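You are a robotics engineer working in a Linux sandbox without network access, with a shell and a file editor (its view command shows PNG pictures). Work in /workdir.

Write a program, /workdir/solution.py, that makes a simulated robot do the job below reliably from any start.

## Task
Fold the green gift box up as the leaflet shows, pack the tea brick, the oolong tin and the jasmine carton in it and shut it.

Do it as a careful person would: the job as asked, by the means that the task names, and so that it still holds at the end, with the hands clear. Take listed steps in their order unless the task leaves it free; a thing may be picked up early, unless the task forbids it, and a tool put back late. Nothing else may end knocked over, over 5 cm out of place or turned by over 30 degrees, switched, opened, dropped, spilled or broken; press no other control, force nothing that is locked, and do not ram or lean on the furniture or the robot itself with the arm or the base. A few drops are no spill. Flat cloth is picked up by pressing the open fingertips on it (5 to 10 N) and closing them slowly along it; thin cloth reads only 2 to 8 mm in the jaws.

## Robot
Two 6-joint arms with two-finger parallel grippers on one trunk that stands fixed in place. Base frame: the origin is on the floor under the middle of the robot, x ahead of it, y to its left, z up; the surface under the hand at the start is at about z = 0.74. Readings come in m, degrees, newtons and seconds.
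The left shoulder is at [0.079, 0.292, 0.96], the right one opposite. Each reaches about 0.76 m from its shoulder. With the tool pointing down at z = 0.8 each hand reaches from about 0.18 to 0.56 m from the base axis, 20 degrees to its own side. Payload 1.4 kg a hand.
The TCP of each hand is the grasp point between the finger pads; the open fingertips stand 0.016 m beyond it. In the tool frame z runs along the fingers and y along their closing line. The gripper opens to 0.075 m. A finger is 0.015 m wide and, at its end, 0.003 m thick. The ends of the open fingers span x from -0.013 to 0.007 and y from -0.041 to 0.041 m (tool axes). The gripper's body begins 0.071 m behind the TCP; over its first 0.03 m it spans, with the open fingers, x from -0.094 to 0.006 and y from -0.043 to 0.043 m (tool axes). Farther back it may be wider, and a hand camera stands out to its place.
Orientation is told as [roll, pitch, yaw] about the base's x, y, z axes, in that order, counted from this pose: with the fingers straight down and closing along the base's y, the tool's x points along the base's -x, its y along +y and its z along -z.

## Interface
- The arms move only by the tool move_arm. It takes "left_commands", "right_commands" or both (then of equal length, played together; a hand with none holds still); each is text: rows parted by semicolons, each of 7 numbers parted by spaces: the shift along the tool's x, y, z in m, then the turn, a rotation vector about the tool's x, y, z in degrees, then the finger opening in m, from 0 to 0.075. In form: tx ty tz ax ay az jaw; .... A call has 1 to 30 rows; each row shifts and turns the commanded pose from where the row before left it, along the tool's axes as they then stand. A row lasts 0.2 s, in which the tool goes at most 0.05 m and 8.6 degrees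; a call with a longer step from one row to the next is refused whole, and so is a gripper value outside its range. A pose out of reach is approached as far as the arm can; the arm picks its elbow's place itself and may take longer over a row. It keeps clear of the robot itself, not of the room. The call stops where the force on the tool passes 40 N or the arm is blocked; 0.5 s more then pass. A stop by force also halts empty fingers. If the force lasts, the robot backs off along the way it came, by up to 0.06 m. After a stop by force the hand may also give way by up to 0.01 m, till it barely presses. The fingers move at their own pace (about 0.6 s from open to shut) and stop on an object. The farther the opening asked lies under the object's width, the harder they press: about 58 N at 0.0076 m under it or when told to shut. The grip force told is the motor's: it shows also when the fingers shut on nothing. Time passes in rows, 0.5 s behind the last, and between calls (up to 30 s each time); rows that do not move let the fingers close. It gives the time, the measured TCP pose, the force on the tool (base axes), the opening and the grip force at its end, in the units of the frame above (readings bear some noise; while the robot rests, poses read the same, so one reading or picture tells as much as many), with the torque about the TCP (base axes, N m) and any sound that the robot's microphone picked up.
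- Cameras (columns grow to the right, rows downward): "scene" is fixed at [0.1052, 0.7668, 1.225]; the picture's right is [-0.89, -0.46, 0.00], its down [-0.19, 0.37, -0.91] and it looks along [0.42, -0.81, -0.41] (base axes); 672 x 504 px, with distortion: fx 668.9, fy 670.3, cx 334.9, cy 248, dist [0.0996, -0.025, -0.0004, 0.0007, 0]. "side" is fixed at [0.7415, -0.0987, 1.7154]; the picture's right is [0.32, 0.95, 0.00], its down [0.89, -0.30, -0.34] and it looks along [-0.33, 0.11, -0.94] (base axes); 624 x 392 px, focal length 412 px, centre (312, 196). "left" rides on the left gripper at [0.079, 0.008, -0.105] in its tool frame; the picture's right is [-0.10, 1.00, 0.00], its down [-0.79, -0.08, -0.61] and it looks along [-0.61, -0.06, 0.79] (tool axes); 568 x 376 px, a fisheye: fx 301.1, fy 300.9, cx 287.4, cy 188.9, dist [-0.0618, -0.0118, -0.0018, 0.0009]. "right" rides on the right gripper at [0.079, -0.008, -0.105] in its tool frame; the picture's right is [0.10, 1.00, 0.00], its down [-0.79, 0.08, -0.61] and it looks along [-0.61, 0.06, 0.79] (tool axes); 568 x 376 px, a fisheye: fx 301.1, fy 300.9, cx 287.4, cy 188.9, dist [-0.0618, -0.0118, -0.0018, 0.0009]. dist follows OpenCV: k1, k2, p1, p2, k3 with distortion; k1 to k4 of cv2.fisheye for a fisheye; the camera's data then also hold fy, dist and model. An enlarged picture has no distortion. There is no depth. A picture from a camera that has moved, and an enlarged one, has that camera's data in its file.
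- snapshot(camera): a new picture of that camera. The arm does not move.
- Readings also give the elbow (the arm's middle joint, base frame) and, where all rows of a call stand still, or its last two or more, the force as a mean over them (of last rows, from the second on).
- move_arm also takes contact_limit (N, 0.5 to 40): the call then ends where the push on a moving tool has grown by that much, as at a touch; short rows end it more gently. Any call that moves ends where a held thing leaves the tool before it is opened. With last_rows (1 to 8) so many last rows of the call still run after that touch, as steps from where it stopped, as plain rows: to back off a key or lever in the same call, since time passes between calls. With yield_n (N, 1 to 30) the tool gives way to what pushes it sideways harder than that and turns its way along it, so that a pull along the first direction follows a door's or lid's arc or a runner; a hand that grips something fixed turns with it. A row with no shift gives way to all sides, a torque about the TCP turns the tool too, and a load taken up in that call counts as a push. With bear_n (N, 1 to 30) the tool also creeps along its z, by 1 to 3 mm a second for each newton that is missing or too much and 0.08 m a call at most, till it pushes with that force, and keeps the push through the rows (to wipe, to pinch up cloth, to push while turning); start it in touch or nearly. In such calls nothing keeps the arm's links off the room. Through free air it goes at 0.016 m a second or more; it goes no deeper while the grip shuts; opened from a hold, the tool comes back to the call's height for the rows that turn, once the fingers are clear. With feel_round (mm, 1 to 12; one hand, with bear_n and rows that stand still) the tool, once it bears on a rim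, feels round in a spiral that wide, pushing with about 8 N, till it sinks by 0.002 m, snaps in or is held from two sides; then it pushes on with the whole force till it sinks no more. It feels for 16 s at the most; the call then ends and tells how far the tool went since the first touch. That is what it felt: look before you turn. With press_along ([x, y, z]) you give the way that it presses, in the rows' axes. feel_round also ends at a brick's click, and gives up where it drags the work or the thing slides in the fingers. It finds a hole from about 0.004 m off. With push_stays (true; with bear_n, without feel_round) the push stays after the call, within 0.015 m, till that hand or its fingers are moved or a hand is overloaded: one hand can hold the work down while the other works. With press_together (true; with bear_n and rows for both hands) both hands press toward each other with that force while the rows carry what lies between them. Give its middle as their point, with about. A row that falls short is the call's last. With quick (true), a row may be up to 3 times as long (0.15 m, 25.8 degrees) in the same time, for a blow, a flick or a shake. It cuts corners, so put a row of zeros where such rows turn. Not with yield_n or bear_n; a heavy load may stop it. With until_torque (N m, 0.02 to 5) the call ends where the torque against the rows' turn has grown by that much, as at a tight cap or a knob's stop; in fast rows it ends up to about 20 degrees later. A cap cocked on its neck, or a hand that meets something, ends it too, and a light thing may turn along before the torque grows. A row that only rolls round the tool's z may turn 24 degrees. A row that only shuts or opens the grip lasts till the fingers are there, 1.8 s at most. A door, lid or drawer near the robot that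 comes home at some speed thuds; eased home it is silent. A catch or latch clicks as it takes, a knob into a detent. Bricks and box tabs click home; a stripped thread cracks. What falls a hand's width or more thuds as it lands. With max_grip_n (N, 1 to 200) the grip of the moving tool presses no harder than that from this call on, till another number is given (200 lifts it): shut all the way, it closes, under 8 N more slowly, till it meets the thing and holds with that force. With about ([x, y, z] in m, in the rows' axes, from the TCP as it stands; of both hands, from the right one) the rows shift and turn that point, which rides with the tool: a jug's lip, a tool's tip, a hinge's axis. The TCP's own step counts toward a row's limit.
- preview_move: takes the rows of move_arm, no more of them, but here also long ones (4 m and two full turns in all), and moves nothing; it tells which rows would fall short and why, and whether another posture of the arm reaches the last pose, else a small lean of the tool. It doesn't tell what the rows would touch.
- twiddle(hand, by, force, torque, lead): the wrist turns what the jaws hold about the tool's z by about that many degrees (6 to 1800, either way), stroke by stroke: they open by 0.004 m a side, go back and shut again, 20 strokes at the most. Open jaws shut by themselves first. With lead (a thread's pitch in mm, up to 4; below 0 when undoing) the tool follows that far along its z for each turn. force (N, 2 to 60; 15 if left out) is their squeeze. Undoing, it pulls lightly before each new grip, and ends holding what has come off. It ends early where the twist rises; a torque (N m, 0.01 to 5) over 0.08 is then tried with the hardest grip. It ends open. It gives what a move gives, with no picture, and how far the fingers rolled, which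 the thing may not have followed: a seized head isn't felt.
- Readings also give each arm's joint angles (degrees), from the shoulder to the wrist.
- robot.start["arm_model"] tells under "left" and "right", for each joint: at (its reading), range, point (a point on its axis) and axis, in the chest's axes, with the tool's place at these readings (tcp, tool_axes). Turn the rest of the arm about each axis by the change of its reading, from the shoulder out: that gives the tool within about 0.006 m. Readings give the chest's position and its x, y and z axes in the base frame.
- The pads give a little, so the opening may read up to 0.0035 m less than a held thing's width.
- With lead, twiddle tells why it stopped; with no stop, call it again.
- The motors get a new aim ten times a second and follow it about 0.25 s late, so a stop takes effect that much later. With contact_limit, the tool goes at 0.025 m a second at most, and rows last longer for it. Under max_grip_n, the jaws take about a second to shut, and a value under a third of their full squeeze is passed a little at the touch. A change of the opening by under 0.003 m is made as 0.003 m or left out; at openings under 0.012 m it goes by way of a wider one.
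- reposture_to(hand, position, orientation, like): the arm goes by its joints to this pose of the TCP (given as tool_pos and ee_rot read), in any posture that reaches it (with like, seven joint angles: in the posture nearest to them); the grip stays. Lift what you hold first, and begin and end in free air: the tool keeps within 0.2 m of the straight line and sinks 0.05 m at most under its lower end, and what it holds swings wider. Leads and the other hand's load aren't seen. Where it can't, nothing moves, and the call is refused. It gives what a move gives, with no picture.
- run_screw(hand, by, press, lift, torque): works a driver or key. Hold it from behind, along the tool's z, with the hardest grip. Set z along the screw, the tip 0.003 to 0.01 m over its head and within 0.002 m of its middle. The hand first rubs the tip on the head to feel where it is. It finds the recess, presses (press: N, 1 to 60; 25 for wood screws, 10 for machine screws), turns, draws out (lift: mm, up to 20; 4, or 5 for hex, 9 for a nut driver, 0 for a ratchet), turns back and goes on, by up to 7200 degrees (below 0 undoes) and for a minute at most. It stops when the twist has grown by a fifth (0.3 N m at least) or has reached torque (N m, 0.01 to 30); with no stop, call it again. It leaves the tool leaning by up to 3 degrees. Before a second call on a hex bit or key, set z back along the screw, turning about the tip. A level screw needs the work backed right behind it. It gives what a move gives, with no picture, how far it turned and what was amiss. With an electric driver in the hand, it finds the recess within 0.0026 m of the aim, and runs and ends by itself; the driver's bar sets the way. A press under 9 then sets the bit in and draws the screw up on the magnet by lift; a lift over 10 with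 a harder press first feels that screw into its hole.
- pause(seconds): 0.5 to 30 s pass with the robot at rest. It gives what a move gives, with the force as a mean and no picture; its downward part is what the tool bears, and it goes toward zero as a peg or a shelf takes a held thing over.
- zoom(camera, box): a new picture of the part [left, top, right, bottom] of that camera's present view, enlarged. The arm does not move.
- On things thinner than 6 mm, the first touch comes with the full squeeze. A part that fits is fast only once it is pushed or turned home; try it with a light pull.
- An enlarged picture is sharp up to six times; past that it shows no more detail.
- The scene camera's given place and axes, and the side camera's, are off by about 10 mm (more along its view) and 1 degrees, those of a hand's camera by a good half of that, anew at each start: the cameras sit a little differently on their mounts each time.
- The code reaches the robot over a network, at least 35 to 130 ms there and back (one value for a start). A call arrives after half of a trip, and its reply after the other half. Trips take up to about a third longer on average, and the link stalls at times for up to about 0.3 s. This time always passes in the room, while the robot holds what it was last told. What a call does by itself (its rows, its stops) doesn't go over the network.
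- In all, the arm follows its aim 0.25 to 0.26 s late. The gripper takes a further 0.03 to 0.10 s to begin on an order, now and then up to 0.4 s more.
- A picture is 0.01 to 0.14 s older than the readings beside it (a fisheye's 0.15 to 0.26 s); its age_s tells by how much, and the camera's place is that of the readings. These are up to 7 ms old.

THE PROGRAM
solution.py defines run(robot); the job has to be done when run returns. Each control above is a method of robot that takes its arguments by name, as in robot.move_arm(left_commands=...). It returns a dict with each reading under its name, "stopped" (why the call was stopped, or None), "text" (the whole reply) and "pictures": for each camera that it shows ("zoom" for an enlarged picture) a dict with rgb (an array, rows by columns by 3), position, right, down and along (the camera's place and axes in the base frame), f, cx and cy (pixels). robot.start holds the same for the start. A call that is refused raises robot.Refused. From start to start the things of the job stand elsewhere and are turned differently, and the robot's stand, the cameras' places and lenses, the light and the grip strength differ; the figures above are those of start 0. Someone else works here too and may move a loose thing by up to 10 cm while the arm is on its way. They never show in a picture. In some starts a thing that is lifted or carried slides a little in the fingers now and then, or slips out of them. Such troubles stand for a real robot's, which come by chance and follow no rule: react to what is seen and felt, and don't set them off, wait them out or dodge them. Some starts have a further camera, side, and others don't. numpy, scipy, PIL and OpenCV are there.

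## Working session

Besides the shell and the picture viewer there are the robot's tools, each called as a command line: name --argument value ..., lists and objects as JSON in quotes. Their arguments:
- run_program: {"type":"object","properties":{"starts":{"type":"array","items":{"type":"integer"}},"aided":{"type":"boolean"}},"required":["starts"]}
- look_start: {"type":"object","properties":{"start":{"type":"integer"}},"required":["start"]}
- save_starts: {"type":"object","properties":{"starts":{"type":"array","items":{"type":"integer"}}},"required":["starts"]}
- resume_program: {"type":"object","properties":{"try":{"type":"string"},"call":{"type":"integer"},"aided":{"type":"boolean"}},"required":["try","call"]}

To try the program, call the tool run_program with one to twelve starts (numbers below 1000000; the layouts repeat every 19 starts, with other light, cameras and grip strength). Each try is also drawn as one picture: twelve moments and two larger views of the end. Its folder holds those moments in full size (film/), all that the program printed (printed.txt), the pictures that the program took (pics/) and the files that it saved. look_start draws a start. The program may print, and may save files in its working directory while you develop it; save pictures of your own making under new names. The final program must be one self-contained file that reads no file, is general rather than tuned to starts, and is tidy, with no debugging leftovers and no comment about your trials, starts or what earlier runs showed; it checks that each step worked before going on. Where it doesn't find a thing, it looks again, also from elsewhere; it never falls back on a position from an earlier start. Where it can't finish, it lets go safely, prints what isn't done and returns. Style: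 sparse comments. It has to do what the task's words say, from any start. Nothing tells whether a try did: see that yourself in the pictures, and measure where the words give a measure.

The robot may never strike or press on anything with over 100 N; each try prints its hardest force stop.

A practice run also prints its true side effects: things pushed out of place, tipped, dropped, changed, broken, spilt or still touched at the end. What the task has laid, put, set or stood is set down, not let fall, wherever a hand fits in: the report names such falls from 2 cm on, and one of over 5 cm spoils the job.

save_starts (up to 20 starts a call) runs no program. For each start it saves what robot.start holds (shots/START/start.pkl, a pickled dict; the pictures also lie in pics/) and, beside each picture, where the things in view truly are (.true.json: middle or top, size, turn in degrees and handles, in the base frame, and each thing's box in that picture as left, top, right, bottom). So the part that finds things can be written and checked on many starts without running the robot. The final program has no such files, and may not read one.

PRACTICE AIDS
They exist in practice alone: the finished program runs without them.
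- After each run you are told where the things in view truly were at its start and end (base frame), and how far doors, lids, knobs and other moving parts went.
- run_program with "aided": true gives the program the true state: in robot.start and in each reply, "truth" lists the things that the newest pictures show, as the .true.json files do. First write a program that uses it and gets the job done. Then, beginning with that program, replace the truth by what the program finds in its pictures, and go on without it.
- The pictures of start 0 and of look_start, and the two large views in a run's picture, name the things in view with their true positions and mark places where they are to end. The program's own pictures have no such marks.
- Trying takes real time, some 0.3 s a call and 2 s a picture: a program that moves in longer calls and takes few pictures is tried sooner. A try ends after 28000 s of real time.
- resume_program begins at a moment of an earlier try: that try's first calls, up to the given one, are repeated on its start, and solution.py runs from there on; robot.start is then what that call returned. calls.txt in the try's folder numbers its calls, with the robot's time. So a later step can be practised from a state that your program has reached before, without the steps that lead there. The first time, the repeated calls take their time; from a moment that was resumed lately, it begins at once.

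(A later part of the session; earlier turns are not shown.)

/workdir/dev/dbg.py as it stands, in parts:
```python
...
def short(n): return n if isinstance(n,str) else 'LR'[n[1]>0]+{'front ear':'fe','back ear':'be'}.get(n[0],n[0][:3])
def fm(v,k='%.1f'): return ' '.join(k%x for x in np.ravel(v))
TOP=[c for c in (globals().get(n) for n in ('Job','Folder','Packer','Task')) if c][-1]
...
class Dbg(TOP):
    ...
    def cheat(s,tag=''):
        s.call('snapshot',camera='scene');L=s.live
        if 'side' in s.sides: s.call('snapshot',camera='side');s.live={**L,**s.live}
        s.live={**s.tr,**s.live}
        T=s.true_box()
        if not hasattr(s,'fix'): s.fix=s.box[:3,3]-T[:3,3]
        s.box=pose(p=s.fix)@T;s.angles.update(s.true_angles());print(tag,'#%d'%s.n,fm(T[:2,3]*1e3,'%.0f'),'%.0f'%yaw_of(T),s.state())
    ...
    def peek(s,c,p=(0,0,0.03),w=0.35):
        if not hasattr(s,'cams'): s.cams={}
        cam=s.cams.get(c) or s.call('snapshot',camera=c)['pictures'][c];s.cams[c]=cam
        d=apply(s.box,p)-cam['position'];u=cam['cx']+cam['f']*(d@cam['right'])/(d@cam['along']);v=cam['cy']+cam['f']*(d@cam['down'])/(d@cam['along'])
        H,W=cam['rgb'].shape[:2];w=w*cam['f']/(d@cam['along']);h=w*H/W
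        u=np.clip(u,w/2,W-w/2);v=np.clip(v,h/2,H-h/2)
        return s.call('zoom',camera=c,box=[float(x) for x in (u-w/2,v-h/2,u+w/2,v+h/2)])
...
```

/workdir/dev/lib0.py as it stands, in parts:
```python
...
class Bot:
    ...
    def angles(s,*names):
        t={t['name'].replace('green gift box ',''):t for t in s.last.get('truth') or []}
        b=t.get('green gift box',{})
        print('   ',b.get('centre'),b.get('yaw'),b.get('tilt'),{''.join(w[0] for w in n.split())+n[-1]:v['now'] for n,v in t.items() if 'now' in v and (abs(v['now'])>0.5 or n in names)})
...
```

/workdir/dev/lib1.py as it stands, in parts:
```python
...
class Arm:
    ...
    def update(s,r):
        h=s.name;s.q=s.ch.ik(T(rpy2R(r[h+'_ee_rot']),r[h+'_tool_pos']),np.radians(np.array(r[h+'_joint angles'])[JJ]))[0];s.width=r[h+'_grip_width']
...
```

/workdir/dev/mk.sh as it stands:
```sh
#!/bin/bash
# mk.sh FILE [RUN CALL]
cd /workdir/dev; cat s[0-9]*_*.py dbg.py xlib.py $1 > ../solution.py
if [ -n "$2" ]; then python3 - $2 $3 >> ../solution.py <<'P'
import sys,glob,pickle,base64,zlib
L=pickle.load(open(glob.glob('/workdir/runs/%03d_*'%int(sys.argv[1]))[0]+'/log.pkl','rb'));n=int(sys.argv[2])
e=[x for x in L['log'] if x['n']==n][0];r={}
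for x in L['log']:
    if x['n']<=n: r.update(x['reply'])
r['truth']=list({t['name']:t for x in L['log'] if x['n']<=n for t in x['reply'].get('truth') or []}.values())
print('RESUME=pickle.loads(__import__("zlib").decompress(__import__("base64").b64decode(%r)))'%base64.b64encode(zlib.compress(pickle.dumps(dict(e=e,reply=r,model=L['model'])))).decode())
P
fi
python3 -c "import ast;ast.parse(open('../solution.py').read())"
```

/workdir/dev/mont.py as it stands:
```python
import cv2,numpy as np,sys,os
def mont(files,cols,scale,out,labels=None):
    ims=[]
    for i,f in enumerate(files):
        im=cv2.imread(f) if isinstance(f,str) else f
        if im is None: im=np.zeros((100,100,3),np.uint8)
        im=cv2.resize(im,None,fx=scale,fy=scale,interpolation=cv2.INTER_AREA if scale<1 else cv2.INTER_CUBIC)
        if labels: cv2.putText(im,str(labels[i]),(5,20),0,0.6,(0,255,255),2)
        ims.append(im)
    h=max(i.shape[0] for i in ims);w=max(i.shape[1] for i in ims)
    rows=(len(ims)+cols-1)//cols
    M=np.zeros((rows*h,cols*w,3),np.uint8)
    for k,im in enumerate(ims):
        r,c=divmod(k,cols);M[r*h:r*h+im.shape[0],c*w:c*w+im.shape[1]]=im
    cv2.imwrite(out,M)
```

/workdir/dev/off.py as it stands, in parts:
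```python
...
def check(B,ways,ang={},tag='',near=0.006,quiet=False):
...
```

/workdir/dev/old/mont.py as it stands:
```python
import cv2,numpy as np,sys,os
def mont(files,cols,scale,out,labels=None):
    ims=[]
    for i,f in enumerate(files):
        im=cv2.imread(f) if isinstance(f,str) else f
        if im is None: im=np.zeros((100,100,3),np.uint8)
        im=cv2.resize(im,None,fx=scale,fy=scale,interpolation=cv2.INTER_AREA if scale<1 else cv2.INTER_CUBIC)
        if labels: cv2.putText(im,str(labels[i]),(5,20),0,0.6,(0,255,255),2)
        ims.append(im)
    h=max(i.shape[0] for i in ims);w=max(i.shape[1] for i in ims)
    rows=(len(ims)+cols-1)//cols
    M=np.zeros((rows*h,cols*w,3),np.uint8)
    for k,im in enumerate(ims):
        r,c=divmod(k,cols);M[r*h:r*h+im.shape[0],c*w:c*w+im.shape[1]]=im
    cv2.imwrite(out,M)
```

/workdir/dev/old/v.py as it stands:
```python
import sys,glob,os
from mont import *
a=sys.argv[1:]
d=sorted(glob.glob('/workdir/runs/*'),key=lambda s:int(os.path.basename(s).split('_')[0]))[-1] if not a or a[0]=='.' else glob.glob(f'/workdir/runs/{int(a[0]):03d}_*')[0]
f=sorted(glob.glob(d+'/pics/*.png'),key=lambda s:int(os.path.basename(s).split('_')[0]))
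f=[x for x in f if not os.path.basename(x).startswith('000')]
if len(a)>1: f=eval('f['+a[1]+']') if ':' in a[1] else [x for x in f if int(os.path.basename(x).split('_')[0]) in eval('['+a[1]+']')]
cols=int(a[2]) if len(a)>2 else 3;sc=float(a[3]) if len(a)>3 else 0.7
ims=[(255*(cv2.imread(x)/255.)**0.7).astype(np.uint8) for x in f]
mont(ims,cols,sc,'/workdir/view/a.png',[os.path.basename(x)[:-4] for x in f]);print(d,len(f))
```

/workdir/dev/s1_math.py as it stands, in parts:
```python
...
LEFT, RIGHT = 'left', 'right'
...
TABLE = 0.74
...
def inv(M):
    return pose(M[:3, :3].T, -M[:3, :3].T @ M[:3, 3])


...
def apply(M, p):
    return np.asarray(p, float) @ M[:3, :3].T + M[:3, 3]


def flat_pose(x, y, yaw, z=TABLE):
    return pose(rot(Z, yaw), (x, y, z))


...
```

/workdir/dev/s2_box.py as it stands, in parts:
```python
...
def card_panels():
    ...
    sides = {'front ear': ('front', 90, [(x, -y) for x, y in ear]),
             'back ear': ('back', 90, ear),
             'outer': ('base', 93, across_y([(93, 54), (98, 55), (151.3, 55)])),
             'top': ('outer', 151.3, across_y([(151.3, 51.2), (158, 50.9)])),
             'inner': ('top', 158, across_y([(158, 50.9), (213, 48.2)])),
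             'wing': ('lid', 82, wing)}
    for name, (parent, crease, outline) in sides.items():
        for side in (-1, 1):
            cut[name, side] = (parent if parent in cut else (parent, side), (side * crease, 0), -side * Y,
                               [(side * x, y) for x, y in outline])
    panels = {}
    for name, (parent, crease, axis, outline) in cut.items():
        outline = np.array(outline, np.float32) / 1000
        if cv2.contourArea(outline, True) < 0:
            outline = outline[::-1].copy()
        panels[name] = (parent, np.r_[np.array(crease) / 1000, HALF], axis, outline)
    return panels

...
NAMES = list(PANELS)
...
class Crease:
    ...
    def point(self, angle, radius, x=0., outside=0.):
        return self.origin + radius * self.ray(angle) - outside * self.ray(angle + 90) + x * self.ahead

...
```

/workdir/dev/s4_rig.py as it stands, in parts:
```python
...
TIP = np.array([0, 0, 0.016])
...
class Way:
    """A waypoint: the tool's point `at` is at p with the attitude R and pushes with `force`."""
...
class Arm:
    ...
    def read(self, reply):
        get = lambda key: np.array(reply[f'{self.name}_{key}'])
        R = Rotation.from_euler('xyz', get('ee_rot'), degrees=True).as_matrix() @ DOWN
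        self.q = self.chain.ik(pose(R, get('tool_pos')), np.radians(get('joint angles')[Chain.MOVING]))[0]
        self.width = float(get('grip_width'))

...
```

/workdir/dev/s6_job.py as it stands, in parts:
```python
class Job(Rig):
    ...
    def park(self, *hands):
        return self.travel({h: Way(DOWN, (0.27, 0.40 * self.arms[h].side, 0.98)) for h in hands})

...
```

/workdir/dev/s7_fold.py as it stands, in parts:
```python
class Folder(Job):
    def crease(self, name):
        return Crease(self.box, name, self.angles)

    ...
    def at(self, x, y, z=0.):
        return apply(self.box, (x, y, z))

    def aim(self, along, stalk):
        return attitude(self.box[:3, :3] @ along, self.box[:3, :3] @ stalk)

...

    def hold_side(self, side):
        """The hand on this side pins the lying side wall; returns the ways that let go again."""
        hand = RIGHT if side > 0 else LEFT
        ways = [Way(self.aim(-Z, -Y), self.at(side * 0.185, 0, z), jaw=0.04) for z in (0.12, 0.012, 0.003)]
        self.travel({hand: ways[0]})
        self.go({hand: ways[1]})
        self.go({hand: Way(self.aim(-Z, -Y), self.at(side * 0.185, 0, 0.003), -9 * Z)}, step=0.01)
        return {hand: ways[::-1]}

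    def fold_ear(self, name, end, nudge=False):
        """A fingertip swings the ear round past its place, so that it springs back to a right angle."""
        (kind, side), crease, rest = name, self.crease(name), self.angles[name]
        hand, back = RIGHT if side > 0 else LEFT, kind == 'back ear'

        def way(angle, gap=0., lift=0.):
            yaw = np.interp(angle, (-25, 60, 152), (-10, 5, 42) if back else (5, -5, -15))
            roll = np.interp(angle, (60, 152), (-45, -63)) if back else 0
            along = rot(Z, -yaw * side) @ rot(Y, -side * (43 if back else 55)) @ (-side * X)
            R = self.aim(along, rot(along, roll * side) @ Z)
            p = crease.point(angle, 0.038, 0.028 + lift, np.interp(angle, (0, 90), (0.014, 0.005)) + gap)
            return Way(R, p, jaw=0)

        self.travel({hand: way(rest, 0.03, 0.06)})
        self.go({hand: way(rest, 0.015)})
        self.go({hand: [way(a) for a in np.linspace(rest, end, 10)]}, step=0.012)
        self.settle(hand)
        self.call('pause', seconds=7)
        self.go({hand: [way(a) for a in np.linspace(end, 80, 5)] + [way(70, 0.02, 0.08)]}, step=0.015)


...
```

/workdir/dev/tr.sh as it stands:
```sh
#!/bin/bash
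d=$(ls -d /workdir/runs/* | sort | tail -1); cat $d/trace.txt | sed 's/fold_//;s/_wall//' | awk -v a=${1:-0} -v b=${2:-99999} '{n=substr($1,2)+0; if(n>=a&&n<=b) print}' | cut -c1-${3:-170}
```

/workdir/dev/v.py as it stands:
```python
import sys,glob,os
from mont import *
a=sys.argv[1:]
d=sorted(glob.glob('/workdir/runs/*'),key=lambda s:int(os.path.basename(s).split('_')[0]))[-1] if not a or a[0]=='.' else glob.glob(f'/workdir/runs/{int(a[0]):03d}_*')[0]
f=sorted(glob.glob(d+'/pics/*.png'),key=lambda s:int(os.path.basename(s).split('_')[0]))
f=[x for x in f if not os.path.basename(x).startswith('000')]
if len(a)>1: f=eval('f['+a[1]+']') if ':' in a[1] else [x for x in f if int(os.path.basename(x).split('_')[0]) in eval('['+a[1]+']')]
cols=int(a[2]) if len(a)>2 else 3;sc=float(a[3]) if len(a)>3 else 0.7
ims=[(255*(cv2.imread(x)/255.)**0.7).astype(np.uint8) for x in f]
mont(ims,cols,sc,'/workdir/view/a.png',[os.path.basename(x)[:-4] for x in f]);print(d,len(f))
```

View /workdir/view/a.png

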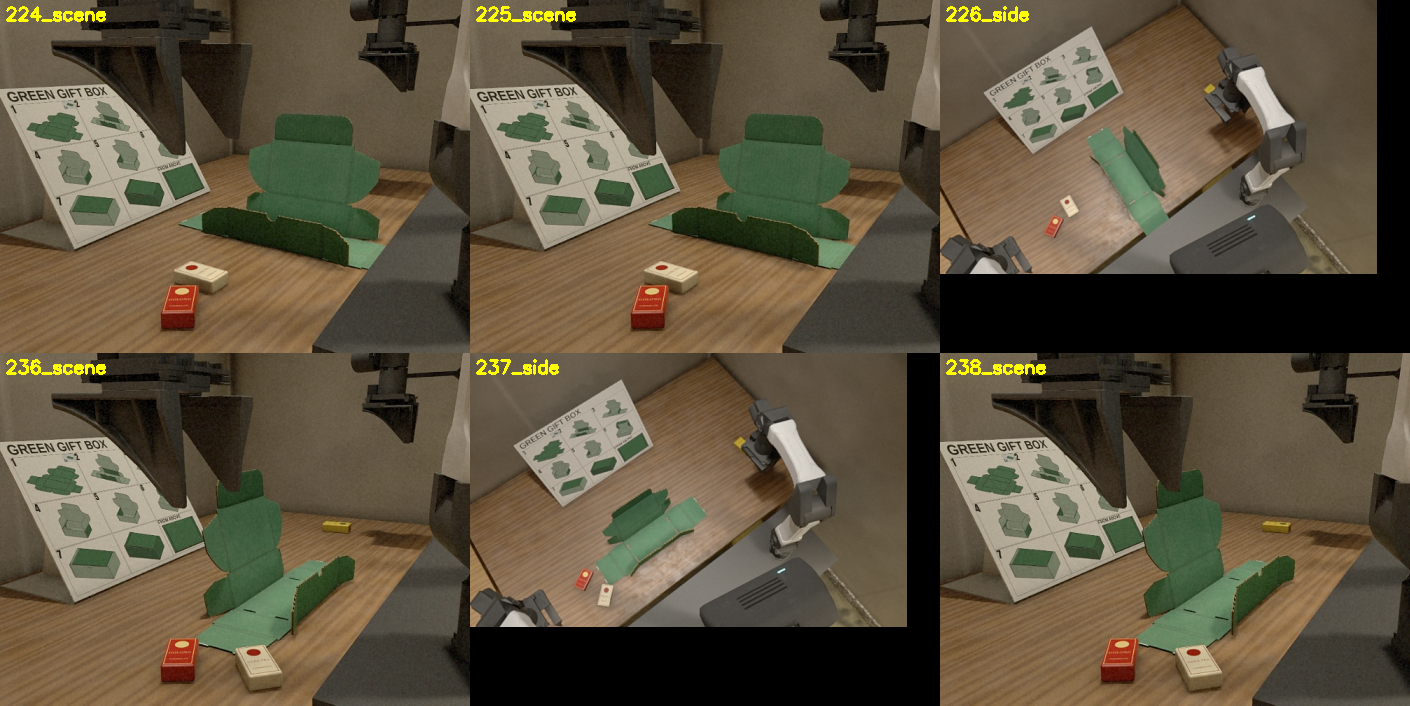

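```bash
cd /workdir/dev; python3 - <<'P'
s=open('s2_box.py').read()
s=s.replace("""            cut[name, side] = (parent if parent in cut else (parent, side), (side * crease, 0), -side * Y,
""","""            middle = side * crease, (outline[0][1] + outline[-1][1]) / 2
            cut[name, side] = (parent if parent in cut else (parent, side), middle, -side * Y,
""")
open('s2_box.py','w').write(s)
s=open('s7_fold.py').read()
s=s.replace("0.038, 0.028 + lift,","0.038, lift - 0.002,")
open('s7_fold.py','w').write(s)
P
cat > x8.py <<'P'
def main(b):
    b.cheat()
    for side in (1,-1):
        h=RIGHT if side>0 else LEFT
        up=b.hold_side(-side)
        for kind in ('back ear','front ear'):
            b.fold_ear((kind,side),152)
        b.go(up);b.park(LEFT,RIGHT);b.cheat('ears');b.peek('scene');b.peek('side')
P
cat > t8.py <<'P'
from off import *
class Off(Folder):
    def __init__(s,B,ang): s.box=B;s.angles=dict.fromkeys(NAMES,0.);s.angles.update(ang);s.arms=ARMS;s.cur={}
    def go(s,ways,**k):
        for h,w in ways.items():
            for x in (w if isinstance(w,list) else [w]):
                s.cur[h]=x;check(s.box,s.cur,s.angles,fm(1e3*apply(inv(s.box),apply(x.pose,x.at)),'%.0f'))
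        return True
    travel=go
    def settle(s,*a): pass
    def call(s,*a,**k): pass
    def jaws(s,*a,**k): pass
if __name__=='__main__':
    ang={'front':88,'back':78}
    for s in (-1,1): ang['front ear',s]=-20;ang['back ear',s]=-25
    o=Off(flat_pose(.37,0,-90),ang)
    o.hold_side(-1);o.fold_ear(('back ear',1),152);o.fold_ear(('front ear',1),152)
P
python3 t8.py | cut -c1-220 | sed 's/l q[^|]*|//'
```

```text
-185 0 120 l q 18 25 97 57 90 18 mar 31 trunk 147 z 120/191 xmax 0.49 
-185 0 12 l q 18 37 107 36 90 18 mar 52 trunk 116 z 12/83 xmax 0.49 
-185 0 3 l q 18 38 107 35 90 18 mar 56 trunk 113 z 3/74 xmax 0.49 Linn:-0
106 127 75  r q 6 66 55 64 43 38 mar 24 trunk 76 z 54/53 xmax 0.63  | gap 246
112 101 19  r q 5 66 69 50 43 38 mar 38 trunk 76 z -1/-3 xmax 0.60  | gap 256
119 88 22  r q 4 63 75 48 43 37 mar 40 trunk 81 z 1/-0 xmax 0.59 Rbe:-1 | gap 262
127 77 25  r q 3 58 85 41 43 40 mar 41 trunk 89 z 4/2 xmax 0.57 Rbe:-1 | gap 269
130 62 28  r q 2 53 95 33 43 44 mar 41 trunk 97 z 7/5 xmax 0.54 Rbe:6 | gap 272
127 47 31  r q 3 48 104 24 43 50 mar 41 trunk 104 z 10/8 xmax 0.52  | gap 269
119 35 34  r q 4 44 113 15 44 56 mar 42 trunk 110 z 13/11 xmax 0.50  | gap 260
107 26 35  r q 6 40 123 1 45 66 mar 43 trunk 130 z 16/14 xmax 0.48  | gap 248
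93 22 36  r q 9 36 131 -14 50 76 mar 42 trunk 134 z 20/17 xmax 0.47  | gap 233
80 23 36  r q 13 35 137 -26 55 85 mar 33 trunk 134 z 23/19 xmax 0.46  | gap 220
68 29 35  r q 17 34 140 -34 63 92 mar 26 trunk 116 z 25/21 xmax 0.45  | gap 209
59 38 33  r q 21 35 141 -40 70 98 mar 20 trunk 103 z 27/22 xmax 0.45  | gap 200
59 38 33  r q 21 35 141 -40 70 98 mar 20 trunk 103 z 27/22 xmax 0.45  | gap 200
67 30 35  r q 17 34 140 -35 63 93 mar 25 trunk 115 z 25/21 xmax 0.45  | gap 208
78 24 36  r q 14 35 138 -27 57 86 mar 32 trunk 132 z 23/20 xmax 0.46  | gap 218
90 22 36  r q 10 36 133 -17 51 78 mar 40 trunk 135 z 21/18 xmax 0.46  | gap 230
103 24 36  r q 7 38 126 -4 47 69 mar 45 trunk 132 z 18/15 xmax 0.47  | gap 243
128 50 112  r q 2 31 112 25 44 59 mar 42 trunk 156 z 92/90 xmax 0.51  | gap 267
111 -111 87  r q 15 1 155 11 57 113 mar 5 trunk 56 z 78/91 xmax 0.32  | gap 269
116 -95 27  r q 12 22 154 -8 57 110 mar 8 trunk 77 z 19/32 xmax 0.34  | gap 271
121 -81 28  r q 10 23 151 -4 56 108 mar 10 trunk 91 z 19/32 xmax 0.35 Rfe:4 | gap 272
128 -70 28  r q 8 25 146 2 56 102 mar 16 trunk 105 z 19/33 xmax 0.37 Rfe:-1 | gap 275
130 -55 29  r q 7 28 141 7 55 98 mar 20 trunk 122 z 20/33 xmax 0.39  | gap 275
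126 -40 29  r q 7 30 135 12 55 96 mar 22 trunk 139 z 20/34 xmax 0.41  | gap 269
118 -28 30  r q 8 32 130 15 55 94 mar 24 trunk 153 z 21/34 xmax 0.43  | gap 259
106 -20 30  r q 10 34 126 17 55 94 mar 24 trunk 151 z 21/34 xmax 0.44  | gap 247
92 -17 30  r q 12 36 123 19 55 94 mar 24 trunk 135 z 21/34 xmax 0.45  | gap 233
79 -18 30  r q 15 37 121 20 55 95 mar 23 trunk 133 z 21/34 xmax 0.45  | gap 221
68 -24 30  r q 17 37 120 20 55 95 mar 23 trunk 133 z 21/34 xmax 0.45  | gap 210
59 -33 30  r q 19 37 121 20 55 94 mar 24 trunk 132 z 21/34 xmax 0.45  | gap 201
59 -33 30  r q 19 37 121 20 55 94 mar 24 trunk 132 z 21/34 xmax 0.45  | gap 201
67 -24 30  r q 17 37 120 20 55 95 mar 23 trunk 133 z 21/34 xmax 0.45  | gap 209
78 -19 30  r q 15 37 121 20 55 95 mar 23 trunk 133 z 21/34 xmax 0.45  | gap 219
90 -17 30  r q 13 36 123 19 55 94 mar 24 trunk 135 z 21/34 xmax 0.45  | gap 231
103 -19 30  r q 11 35 125 18 55 94 mar 24 trunk 150 z 21/34 xmax 0.44  | gap 243
128 -31 110  r q 6 18 126 36 55 90 mar 28 trunk 150 z 101/114 xmax 0.42  | gap 267
```

```bash
cd /workdir/dev; python3 - <<'P'
s=open('s7_fold.py').read()
s=s.replace("""            p = crease.point(angle, 0.038, lift - 0.002, np.interp(angle, (0, 90), (0.014, 0.005)) + gap)
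            return Way(R, p, jaw=0)
""","""            p = crease.point(angle, 0.038, 0, np.interp(angle, (0, 90), (0.014, 0.005)) + gap)
            return Way(R, p + crease.ahead * (TABLE + 0.031 + lift - p[2]), jaw=0)
""")
open('s7_fold.py','w').write(s)
P
python3 t8.py | cut -c1-220 | sed 's/l q[^|]*|//' | sed -n 4,16p; ./mk.sh x8.py 42 193; python3 dry.py
```

```text
106 130 89  r q 5 66 52 67 43 38 mar 21 trunk 76 z 69/67 xmax 0.63  | gap 247
112 104 31  r q 5 65 68 52 43 38 mar 36 trunk 78 z 10/8 xmax 0.60  | gap 254
119 90 31  r q 4 62 74 49 43 37 mar 39 trunk 82 z 10/8 xmax 0.59 Rbe:2 | gap 260
127 78 31  r q 3 58 84 42 43 40 mar 41 trunk 90 z 10/8 xmax 0.57 Rbe:-1 | gap 268
130 63 31  r q 2 53 94 34 43 44 mar 41 trunk 98 z 10/9 xmax 0.54 Rbe:6 | gap 271
127 48 31  r q 3 48 104 24 43 50 mar 41 trunk 104 z 10/9 xmax 0.52  | gap 269
119 34 31  r q 4 44 113 15 44 56 mar 42 trunk 110 z 10/9 xmax 0.50  | gap 261
107 25 31  r q 6 40 123 0 45 66 mar 43 trunk 129 z 12/10 xmax 0.48  | gap 248
93 21 31  r q 9 37 131 -15 50 76 mar 42 trunk 133 z 15/12 xmax 0.46  | gap 234
80 22 31  r q 13 36 137 -27 56 85 mar 33 trunk 133 z 18/15 xmax 0.46  | gap 221
68 28 31  r q 17 35 140 -35 63 92 mar 26 trunk 114 z 22/17 xmax 0.45  | gap 209
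59 38 31  r q 21 35 141 -40 71 98 mar 20 trunk 102 z 25/20 xmax 0.45  | gap 200
59 38 31  r q 21 35 141 -40 71 98 mar 20 trunk 102 z 25/20 xmax 0.45  | gap 200
dry: 4 lines []
```

resume_program --try "042_start1" --call 193 --aided true

```text
start 1: the program ran to its end; ended at 468 s after 46 calls; force stops 0; side effects: none; picture: runs/043_start1/film.png
truly, at the start (base frame, m): green gift box middle [0.416, -0.169, 0.741], turned 175.0 degrees; tea brick middle [0.422, 0.198, 0.75], turned -94.0 degrees; green gift box inside top [0.415, -0.173, 0.743], turned 175.0 degrees; oolong tin middle [0.396, 0.279, 0.751], turned -149.0 degrees; jasmine carton middle [0.462, -0.5, 0.751], turned 97.0 degrees; green gift box right back ear middle [0.296, -0.241, 0.741], turned to 0.0 degrees (shut 90.0, open 0.0); green gift box right outer wall middle [0.294, -0.159, 0.741], turned to -0.0 degrees (shut 90.0, open 0.0); green gift box back wall middle [0.409, -0.252, 0.741], turned to -0.0 degrees (shut 90.0, open 0.0); green gift box right lid wing middle [0.299, -0.325, 0.741], turned to 0.0 degrees (shut 90.0, open 0.0); green gift box right wall top middle [0.261, -0.156, 0.741], turned to 0.0 degrees (shut 90.0, open 0.0); green gift box right inner wall middle [0.23, -0.153, 0.741], turned to 0.0 degrees (shut 90.0, open 0.0); green gift box lid middle [0.402, -0.333, 0.741], turned to -0.0 degrees (shut 90.0, open 0.0); green gift box right front ear middle [0.309, -0.078, 0.741], turned to -0.0 degrees (shut 90.0, open 0.0); green gift box front wall middle [0.423, -0.087, 0.741], turned to 0.0 degrees (shut 90.0, open 0.0); green gift box tuck flap middle [0.395, -0.41, 0.741], turned to -0.0 degrees (shut 90.0, open 0.0); green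 gift box left back ear middle [0.522, -0.26, 0.741], turned to 0.0 degrees (shut 90.0, open 0.0)
truly, at the end (base frame, m): green gift box middle [0.316, 0.014, 0.742], turned -96.0 degrees; tea brick middle [0.274, 0.27, 0.75], turned -149.0 degrees; green gift box inside top [0.32, 0.014, 0.743], turned -96.0 degrees; oolong tin middle [0.396, 0.279, 0.751], turned -149.0 degrees; jasmine carton middle [0.462, -0.5, 0.751], turned 97.0 degrees; green gift box left inner wall middle [0.337, 0.2, 0.742], turned to 0.6 degrees (shut 90.0, open 0.0); green gift box right inner wall middle [0.295, -0.171, 0.742], turned to 0.4 degrees (shut 90.0, open 0.0); green gift box left lid wing middle [0.374, 0.111, 0.852], turned to 1.4 degrees (shut 90.0, open 0.0); green gift box right lid wing middle [0.351, -0.094, 0.852], turned to 1.0 degrees (shut 90.0, open 0.0); green gift box left front ear middle [0.267, 0.133, 0.769], turned to -16.9 degrees (shut 90.0, open 0.0); green gift box left wall top middle [0.333, 0.168, 0.742], turned to 0.3 degrees (shut 90.0, open 0.0); green gift box right wall top middle [0.299, -0.14, 0.742], turned to -0.4 degrees (shut 90.0, open 0.0); green gift box left outer wall middle [0.329, 0.136, 0.741], turned to 0.0 degrees (shut 90.0, open 0.0); green gift box left back ear middle [0.379, 0.121, 0.769], turned to 5.8 degrees (shut 90.0, open 0.0); green gift box right back ear middle [0.359, -0.105, 0.769], turned to -8.0 degrees (shut 90.0, open 0.0); green gift box right front ear middle [0.242, -0.091, 0.769], turned to -17.2 degrees (shut 90.0, open 0.0)
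truly, parts that move: green gift box right back ear turns from 90 (shut) to 0 (open) degrees: 0 at the start, -33.2 to 6.8 on the way, -8 at the end; green gift box right outer wall turns from 90 (shut) to 0 (open) degrees: -0 at the start, -1.1 to 7 on the way, 0 at the end; green gift box back wall turns from 90 (shut) to 0 (open) degrees: -0 at the start, -0 to 120.2 on the way, 103.9 at the end; green gift box right lid wing turns from 90 (shut) to 0 (open) degrees: 0 at the start, -1.9 to 5.4 on the way, 1 at the end; green gift box right wall top turns from 90 (shut) to 0 (open) degrees: 0 at the start, -0.4 to 0.9 on the way, -0.4 at the end; green gift box right inner wall turns from 90 (shut) to 0 (open) degrees: 0 at the start, 0 to 0.5 on the way, 0.4 at the end; green gift box lid turns from 90 (shut) to 0 (open) degrees: -0 at the start, -1.3 to 0.6 on the way, -0.4 at the end; green gift box right front ear turns from 90 (shut) to 0 (open) degrees: -0 at the start, -17.2 to -0 on the way, -17.2 at the end
 #195 373 5 -90 back=78 front=89 Lbe=-23 Lfe=-17 Rbe=-24 Rfe=-17 tuck=10
ears #214 335 13 -103 back=89 front=89 Lbe=-23 Lfe=-17 Rbe=-8 Rfe=-17 tuck=10
ears #237 316 14 -96 back=104 front=89 Lbe=6 Lfe=-17 Rbe=-8 Rfe=-17 tuck=10
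```

```bash
cd /workdir/dev; ./tr.sh 195 240; python3 v.py 43 : 4 0.55
```

```text
#196 hold_side:796 l -186 -3 122 f -0 0 -1 g40 | back=78 front=89 Lbe=-23 Lfe=-17 tuck=10
#197 hold_side:797 l -183 0 16 f -0 0 -2 g40 | back=78 front=89 Lbe=-23 Lfe=-17 Rfe=-17 tuck=10
#198 hold_side:798 l -186 -2 -3 f -0 0 -6 g40 | back=78 front=89 Lbe=-23 Lfe=-17 Rfe=-17 tuck=10
#199 ear:814 r 106 131 90 f -0 -0 0 g0 | back=78 Lbe=-23 Lfe=-17 Rbe=-24 tuck=10
#200 ear:815 r 111 100 27 f 1 0 1 g0 | back=78 Lbe=-23 Lfe=-17 Rbe=-24
#201 ear:816 r 65 41 31 f -4 2 -3 g0 | BOX -3 -25 4 y-8 t2 back=112 Lbe=-23 Lfe=-17 Lout=2 Rbe=7
#202 ear:817 r 64 41 32 f -7 2 -5 g0 | BOX -4 -25 4 y-8 t2 back=112 Lbe=-23 Lfe=-17 Lout=2 Rbe=7 Rwin=-2
#204 ear:819 r 127 47 106 f 1 -0 1 g0 | BOX -4 -27 -0 y-8 t0 Lbe=-23 Lfe=-17 Rbe=4
#205 ear:814 r 114 -107 92 f -0 -0 -0 g0 | BOX -8 -51 1 y-17 t0 Lbe=-23 Lfe=-17 Rfe=-17 Rwin=4
#206 ear:815 r 116 -95 31 f 1 -0 1 g0 | BOX -8 -51 1 y-17 t0 Lbe=-23 Lfe=-17 Rfe=-17
#207 ear:816 r 67 -33 29 f -3 -0 -2 g0 | BOX -8 -40 10 y-13 t6 back=89 Lbe=-23 Lfe=-17 Lout=6 Rbe=-32 Rfe=-17 Rwin=5
#208 ear:817 r 66 -32 30 f -6 -1 -3 g0 | BOX -8 -39 11 y-13 t6 back=89 Lbe=-23 Lfe=-17 Lout=6 Rbe=-33 Rfe=-17 Rwin=5
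#210 ear:819 r 127 -32 107 f 3 -0 3 g0 | BOX -8 -38 -0 y-13 t0 Lbe=-23 Lfe=-17 Rbe=-8 Rfe=-17
#211 main:900 l -187 -1 117 f 0 -0 2 g40 | BOX -8 -38 1 y-13 t0 Lfe=-17 Rbe=-8 Rfe=-17
#212 park:587 l -400 -99 239 f 0 -0 1 g40 r 399 -102 240 f 0 -0 0 g0 | BOX -8 -38 1 y-13 t0 Lfe=-17 Rbe=-8 Rfe=-17
#219 hold_side:796 r 185 -1 121 f -0 -0 -1 g40 | back=85 front=89 Rbe=-8 Rfe=-17 tuck=10
#220 hold_side:797 r 183 -1 12 f 0 0 -0 g40 | back=85 front=89 Lbe=-23 Rbe=-8 Rfe=-17 tuck=10
#221 hold_side:798 r 187 -2 1 f -0 0 -8 g40 | back=85 front=89 Lfe=-17 Rbe=-8 Rfe=-17 tuck=10
#222 ear:814 l -107 111 90 f -0 -0 0 g0 | back=85 Lbe=-23 Rbe=-8 Rfe=-17 tuck=10
#223 ear:815 l -113 98 32 f -0 -0 -0 g0 | back=85 Lbe=-23 Rbe=-8 Rfe=-17
#224 ear:816 l -67 39 34 f 4 2 -4 g0 | BOX 2 -19 7 y7 t4 back=120 Lbe=9 Lwin=3 Lout=-4 Rbe=-8 Rfe=-17 Rout=4
#225 ear:817 l -66 38 34 f 7 3 -6 g0 | BOX 2 -19 7 y7 t4 back=120 Lbe=9 Lwin=3 Lout=-4 Rbe=-8 Rfe=-17 Rout=4
#227 ear:819 l -127 30 108 f -2 -1 1 g0 | BOX 3 -21 -0 y8 t0 Lbe=8 Rbe=-8 Rfe=-17
#228 ear:814 l -113 -107 91 f -1 -0 0 g0 | BOX 2 -23 1 y8 t0 Lfe=-17 Rbe=-8 Rfe=-17
#229 ear:815 l -116 -94 32 f -1 -0 0 g0 | BOX 2 -23 1 y8 t0 Lfe=-17 Rbe=-8 Rfe=-17
#230 ear:816 l -69 -28 30 f 4 -1 -3 g0 | BOX 3 -23 12 y8 t7 back=97 Lfe=-17 Lwin=2 Rbe=-9 Rfe=-17 Rout=7
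#231 ear:817 l -67 -30 30 f 5 -1 -3 g0 | BOX 4 -19 13 y7 t8 back=103 Lbe=6 Lfe=-17 Lwin=2 Rbe=-9 Rfe=-17 Rout=7
#233 ear:819 l -127 -30 108 f -2 -0 1 g0 | BOX 3 -19 1 y7 t0 Lbe=6 Lfe=-17 Rbe=-8 Rfe=-17
#234 main:900 r 187 -4 117 f 0 0 2 g40 | BOX 3 -19 1 y7 t0 Lbe=6 Lfe=-17 Rbe=-8 Rfe=-17
#235 park:587 l -367 -150 236 f -0 0 3 g0 r 412 28 238 f -0 0 2 g40 | BOX 3 -19 1 y7 t0 Lbe=6 Lfe=-17 Rbe=-8 Rfe=-17
/workdir/runs/043_start1 13
```

View /workdir/runs/043_start1/film.png

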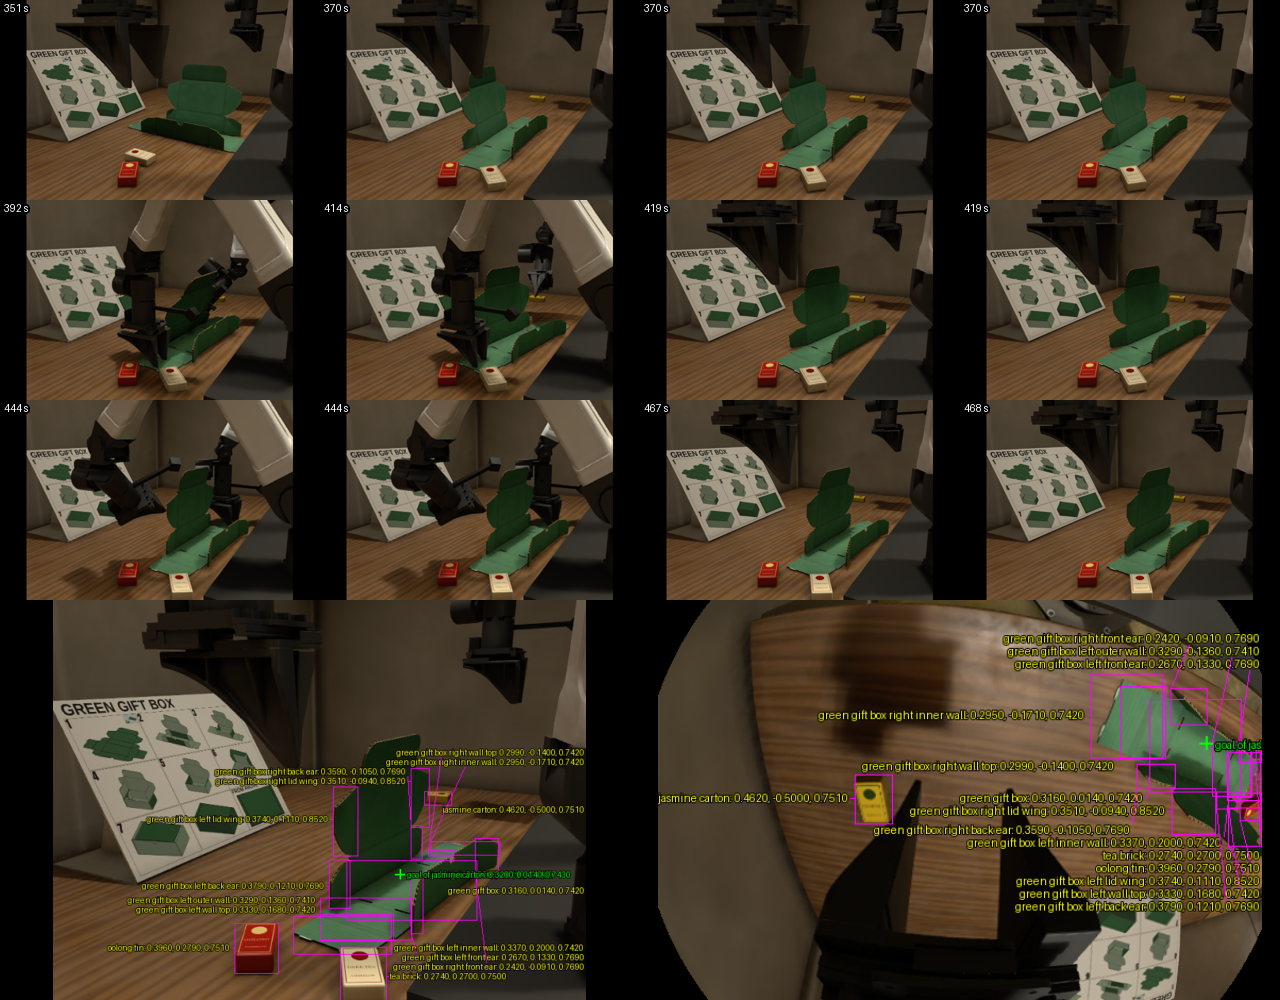

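```bash
cd /workdir/dev; python3 - <<'P'
s=open('s7_fold.py').read()
a=s.index('    def hold_side');b=s.index('    def fold_ear')
s=s[:a]+'''    def hold_base(self, side, x=0.015):
        """The hand on this side pins the base, its open jaws propping the long walls; returns the ways that let go."""
        hand, R = RIGHT if side > 0 else LEFT, self.aim((-side * 0.65, 0, -1), -side * X)

        def way(back, lift, jaw, press=0.):
            return Way(R, self.at(side * (x + back), 0, 0.003 + lift), -press * Z, jaw, TIP - 0.006 * X)

        self.travel({hand: way(0.07, 0.1, 0.03)})
        self.go({hand: way(0, 0.008, 0.03)})
        self.settle(hand)
        self.jaws(hand, 0.064)
        self.go({hand: way(0, 0, 0.064, 20)}, step=0.01)
        return {hand: [way(0, 0.002, 0.064), way(0, 0.012, 0.03), way(0, 0.012, 0.03), way(0.07, 0.1, 0.03)]}

'''+s[b:]
s=s.replace("""        self.go({hand: [way(a) for a in np.linspace(rest, end, 10)]}, step=0.012)
""","""        for a in np.linspace(rest, end, 10):
            self.go({hand: way(a)}, step=0.012)
""")
open('s7_fold.py','w').write(s)
s=open('t8.py').read()
s=s.replace('hold_side','hold_base').replace("'back':78","'back':86")
open('t8.py','w').write(s)
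P
python3 t8.py | cut -c1-250 | sed '4,$s/l q[^|]*|//' | head -40
cat > x8.py <<'P'
def main(b):
    b.cheat()
    for side in (1,):
        h=RIGHT if side>0 else LEFT
        up=b.hold_base(-side);b.peek('side')
        for kind in ('back ear','front ear'):
            b.fold_ear((kind,side),152)
        b.go(up);b.park(LEFT,RIGHT);b.cheat('ears');b.peek('scene');b.peek('side')
P
./mk.sh x8.py 42 193; python3 dry.py
```

```text
-85 0 103 l q 15 21 122 28 58 108 mar 10 trunk 177 z 101/115 xmax 0.44 
-15 0 11 l UNREACH 9 q 26 39 121 4 61 118
-15 0 3 l UNREACH 9 q 26 41 121 2 61 118
106 116 91 l UNREACH 9 q 26 41 121 2 61 118 | r q 6 62 60 63 43 39 mar 25 trunk 83 z 70/68 xmax 0.62 
112 99 31 l UNREACH 9 q 26 41 121 2 61 118 | r q 5 64 70 51 43 38 mar 37 trunk 79 z 10/9 xmax 0.60 
119 85 31 l UNREACH 9 q 26 41 121 2 61 118 | r q 4 61 76 48 43 37 mar 40 trunk 84 z 10/9 xmax 0.58 Rbe:2
127 74 31 l UNREACH 9 q 26 41 121 2 61 118 | r q 3 57 86 41 43 40 mar 41 trunk 91 z 10/9 xmax 0.56 Rbe:-1
130 59 31 l UNREACH 9 q 26 41 121 2 61 118 | r q 2 52 96 33 43 44 mar 41 trunk 99 z 10/9 xmax 0.54 Rbe:6
127 44 31 l UNREACH 9 q 26 41 121 2 61 118 | r q 3 48 105 24 43 50 mar 41 trunk 105 z 10/9 xmax 0.51 
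119 31 31 l UNREACH 9 q 26 41 121 2 61 118 | r q 4 44 114 14 44 56 mar 42 trunk 110 z 10/9 xmax 0.49 
107 21 31 l UNREACH 9 q 26 41 121 2 61 118 | r q 6 40 124 -1 45 66 mar 43 trunk 129 z 12/10 xmax 0.48 
93 18 31 l UNREACH 9 q 26 41 121 2 61 118 | r q 9 37 132 -16 50 76 mar 42 trunk 134 z 15/12 xmax 0.46 
80 19 31 l UNREACH 9 q 26 41 121 2 61 118 | r q 13 36 138 -28 56 85 mar 33 trunk 129 z 18/14 xmax 0.45 
68 25 31 l UNREACH 9 q 26 41 121 2 61 118 | r q 17 35 141 -36 63 92 mar 26 trunk 111 z 21/17 xmax 0.45 
59 34 31 l UNREACH 9 q 26 41 121 2 61 118 | r q 21 35 142 -41 71 98 mar 20 trunk 99 z 25/20 xmax 0.44 
59 34 31 l UNREACH 9 q 26 41 121 2 61 118 | r q 21 35 142 -41 71 98 mar 20 trunk 99 z 25/20 xmax 0.44 
67 25 31 l UNREACH 9 q 26 41 121 2 61 118 | r q 18 35 141 -37 63 93 mar 25 trunk 109 z 22/17 xmax 0.45 
78 20 31 l UNREACH 9 q 26 41 121 2 61 118 | r q 14 35 139 -29 57 86 mar 32 trunk 126 z 19/15 xmax 0.45 
90 18 31 l UNREACH 9 q 26 41 121 2 61 118 | r q 10 37 134 -19 51 79 mar 39 trunk 133 z 16/13 xmax 0.46 
103 20 31 l UNREACH 9 q 26 41 121 2 61 118 | r q 7 39 127 -6 47 69 mar 45 trunk 131 z 13/11 xmax 0.47 
128 35 111 l UNREACH 9 q 26 41 121 2 61 118 | r q 2 29 116 23 44 60 mar 42 trunk 173 z 91/89 xmax 0.49 
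111 -112 91 l UNREACH 9 q 26 41 121 2 61 118 | r q 15 -0 155 12 57 113 mar 5 trunk 55 z 82/95 xmax 0.32 
116 -95 31 l UNREACH 9 q 26 41 121 2 61 118 | r q 12 21 154 -7 57 110 mar 8 trunk 77 z 22/35 xmax 0.34 
121 -81 31 l UNREACH 9 q 26 41 121 2 61 118 | r q 10 22 151 -3 56 108 mar 10 trunk 91 z 22/35 xmax 0.35 Rfe:4
128 -70 31 l UNREACH 9 q 26 41 121 2 61 118 | r q 8 24 146 3 56 102 mar 16 trunk 105 z 22/35 xmax 0.37 Rfe:-1
130 -55 31 l UNREACH 9 q 26 41 121 2 61 118 | r q 7 27 141 8 55 98 mar 20 trunk 122 z 22/35 xmax 0.39 
126 -40 31 l UNREACH 9 q 26 41 121 2 61 118 | r q 7 30 135 12 55 96 mar 22 trunk 139 z 22/35 xmax 0.41 
118 -28 31 l UNREACH 9 q 26 41 121 2 61 118 | r q 8 32 130 15 55 94 mar 24 trunk 153 z 22/35 xmax 0.43 
106 -20 31 l UNREACH 9 q 26 41 121 2 61 118 | r q 10 34 126 18 55 94 mar 24 trunk 151 z 22/35 xmax 0.44 
92 -17 31 l UNREACH 9 q 26 41 121 2 61 118 | r q 12 35 123 19 55 94 mar 24 trunk 135 z 22/35 xmax 0.45 
79 -18 31 l UNREACH 9 q 26 41 121 2 61 118 | r q 15 36 121 20 55 95 mar 23 trunk 134 z 22/35 xmax 0.45 
68 -24 31 l UNREACH 9 q 26 41 121 2 61 118 | r q 17 37 120 20 55 95 mar 23 trunk 133 z 22/35 xmax 0.45 
59 -33 31 l UNREACH 9 q 26 41 121 2 61 118 | r q 19 37 121 20 55 94 mar 24 trunk 133 z 22/35 xmax 0.45 
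59 -33 31 l UNREACH 9 q 26 41 121 2 61 118 | r q 19 37 121 20 55 94 mar 24 trunk 133 z 22/35 xmax 0.45 
67 -24 31 l UNREACH 9 q 26 41 121 2 61 118 | r q 17 37 120 20 55 95 mar 23 trunk 133 z 22/35 xmax 0.45 
78 -19 31 l UNREACH 9 q 26 41 121 2 61 118 | r q 15 36 121 20 55 95 mar 23 trunk 134 z 22/35 xmax 0.45 
90 -17 31 l UNREACH 9 q 26 41 121 2 61 118 | r q 13 36 123 19 55 94 mar 24 trunk 135 z 22/35 xmax 0.45 
103 -19 31 l UNREACH 9 q 26 41 121 2 61 118 | r q 11 34 125 18 55 94 mar 24 trunk 150 z 22/35 xmax 0.44 
128 -31 111 l UNREACH 9 q 26 41 121 2 61 118 | r q 6 18 126 36 55 90 mar 28 trunk 150 z 102/115 xmax 0.42 
dry: 3 lines [" #195 370 0 -90 BOX -5 3 -0 y0 t0 back=78 front=89 Lbe=-23 L >> GIVEUP the left hand cannot reach a pose that it needs [('main', 903), ('hold_base', 800), ('go', 433)]"]
```

```bash
cd /workdir/dev; python3 - <<'P'
s=open('s7_fold.py').read()
s=s.replace("self.aim((-side * 0.65, 0, -1), -side * X)","self.aim((-side * 0.5, 0, -1), side * X)").replace("-press * Z, jaw, TIP - 0.006 * X)","-press * Z, jaw, TIP + 0.006 * X)").replace("def hold_base(self, side, x=0.015)","def hold_base(self, side, x=0.025)")
open('s7_fold.py','w').write(s)
P
cat > t8.py <<'P'
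from off import *
class Off(TOP):
    "prints per go(): worst margins"
    def __init__(s,B,ang): s.box=B;s.angles=dict.fromkeys(NAMES,0.);s.angles.update(ang);s.arms=ARMS;s.cur={};s.rows={}
    def go(s,ways,**k):
        f=sys._getframe(1);key='%s:%d'%(f.f_code.co_name,f.f_lineno)
        for h,w in ways.items():
            for x in (w if isinstance(w,list) else [w]):
                if x.jaw is None: x.jaw=s.arms[h].jaw
                s.arms[h].jaw=x.jaw
                s.cur[h]=x;r=check(s.box,s.cur,s.angles,quiet=True);s.rows.setdefault((key,h),[]).append((r[h],r.get('gap',9)))
                if r[h]: s.arms[h].q=s.arms[h].goal=r[h]['q']
        return True
    travel=go
    def report(s):
        for (key,h),R in s.rows.items():
            ok=[r for r,g in R if r]
            if not ok: print(key,h[0],'UNREACH');continue
            D={}
            for r in ok:
                for n,d in r['D'].items(): D[n]=min(D.get(n,9),d)
            m=np.min([r['mar'] for r in ok],0)
            print(key,h[0],'UNREACH%d'%(len(R)-len(ok)) if len(ok)<len(R) else '','mar J%d:%.0f'%(m.argmin()+1,m.min()),'trunk %.0f z %.0f/%.0f gap %.0f'%tuple(1e3*min(v) for v in ([r['trunk'] for r in ok],[r['zf'] for r in ok],[r['zb'] for r in ok],[g for r,g in R])),' '.join('%s:%.0f'%(short(n),1e3*d) for n,d in D.items() if d<.006))
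        s.rows={}
    def settle(s,*a): pass
    def call(s,*a,**k): pass
    def jaws(s,h,j,**k): s.arms[h].jaw=j;return True
if __name__=='__main__':
    ang={'front':88,'back':86}
    for s in (-1,1): ang['front ear',s]=-20;ang['back ear',s]=-25
    o=Off(flat_pose(.37,0,-90),ang)
    o.hold_base(-1);o.fold_ear(('back ear',1),152);o.report();o.fold_ear(('front ear',1),152);o.report()
P
python3 t8.py; ./mk.sh x8.py 42 193; python3 dry.py
```

```text
hold_base:140 l  mar J4:51 trunk 177 z 103/167 gap 9000 
hold_base:141 l  mar J5:67 trunk 130 z 11/75 gap 9000 
hold_base:144 l  mar J3:64 trunk 107 z 3/67 gap 9000 base:0 front:3 back:5 lid:3
fold_ear:160 r  mar J4:25 trunk 83 z 70/68 gap 89 
fold_ear:161 r  mar J4:37 trunk 79 z 10/9 gap 103 
fold_ear:163 r  mar J6:20 trunk 84 z 10/9 gap 32 Rbe:-1
fold_ear:166 r  mar J6:20 trunk 99 z 13/11 gap 32 
fold_ear:160 r  mar J6:5 trunk 55 z 82/95 gap 88 
fold_ear:161 r  mar J6:8 trunk 77 z 22/35 gap 103 
fold_ear:163 r  mar J6:10 trunk 91 z 22/35 gap 45 Rfe:-1
fold_ear:166 r  mar J6:23 trunk 133 z 22/35 gap 45 
dry: 3 lines []
```

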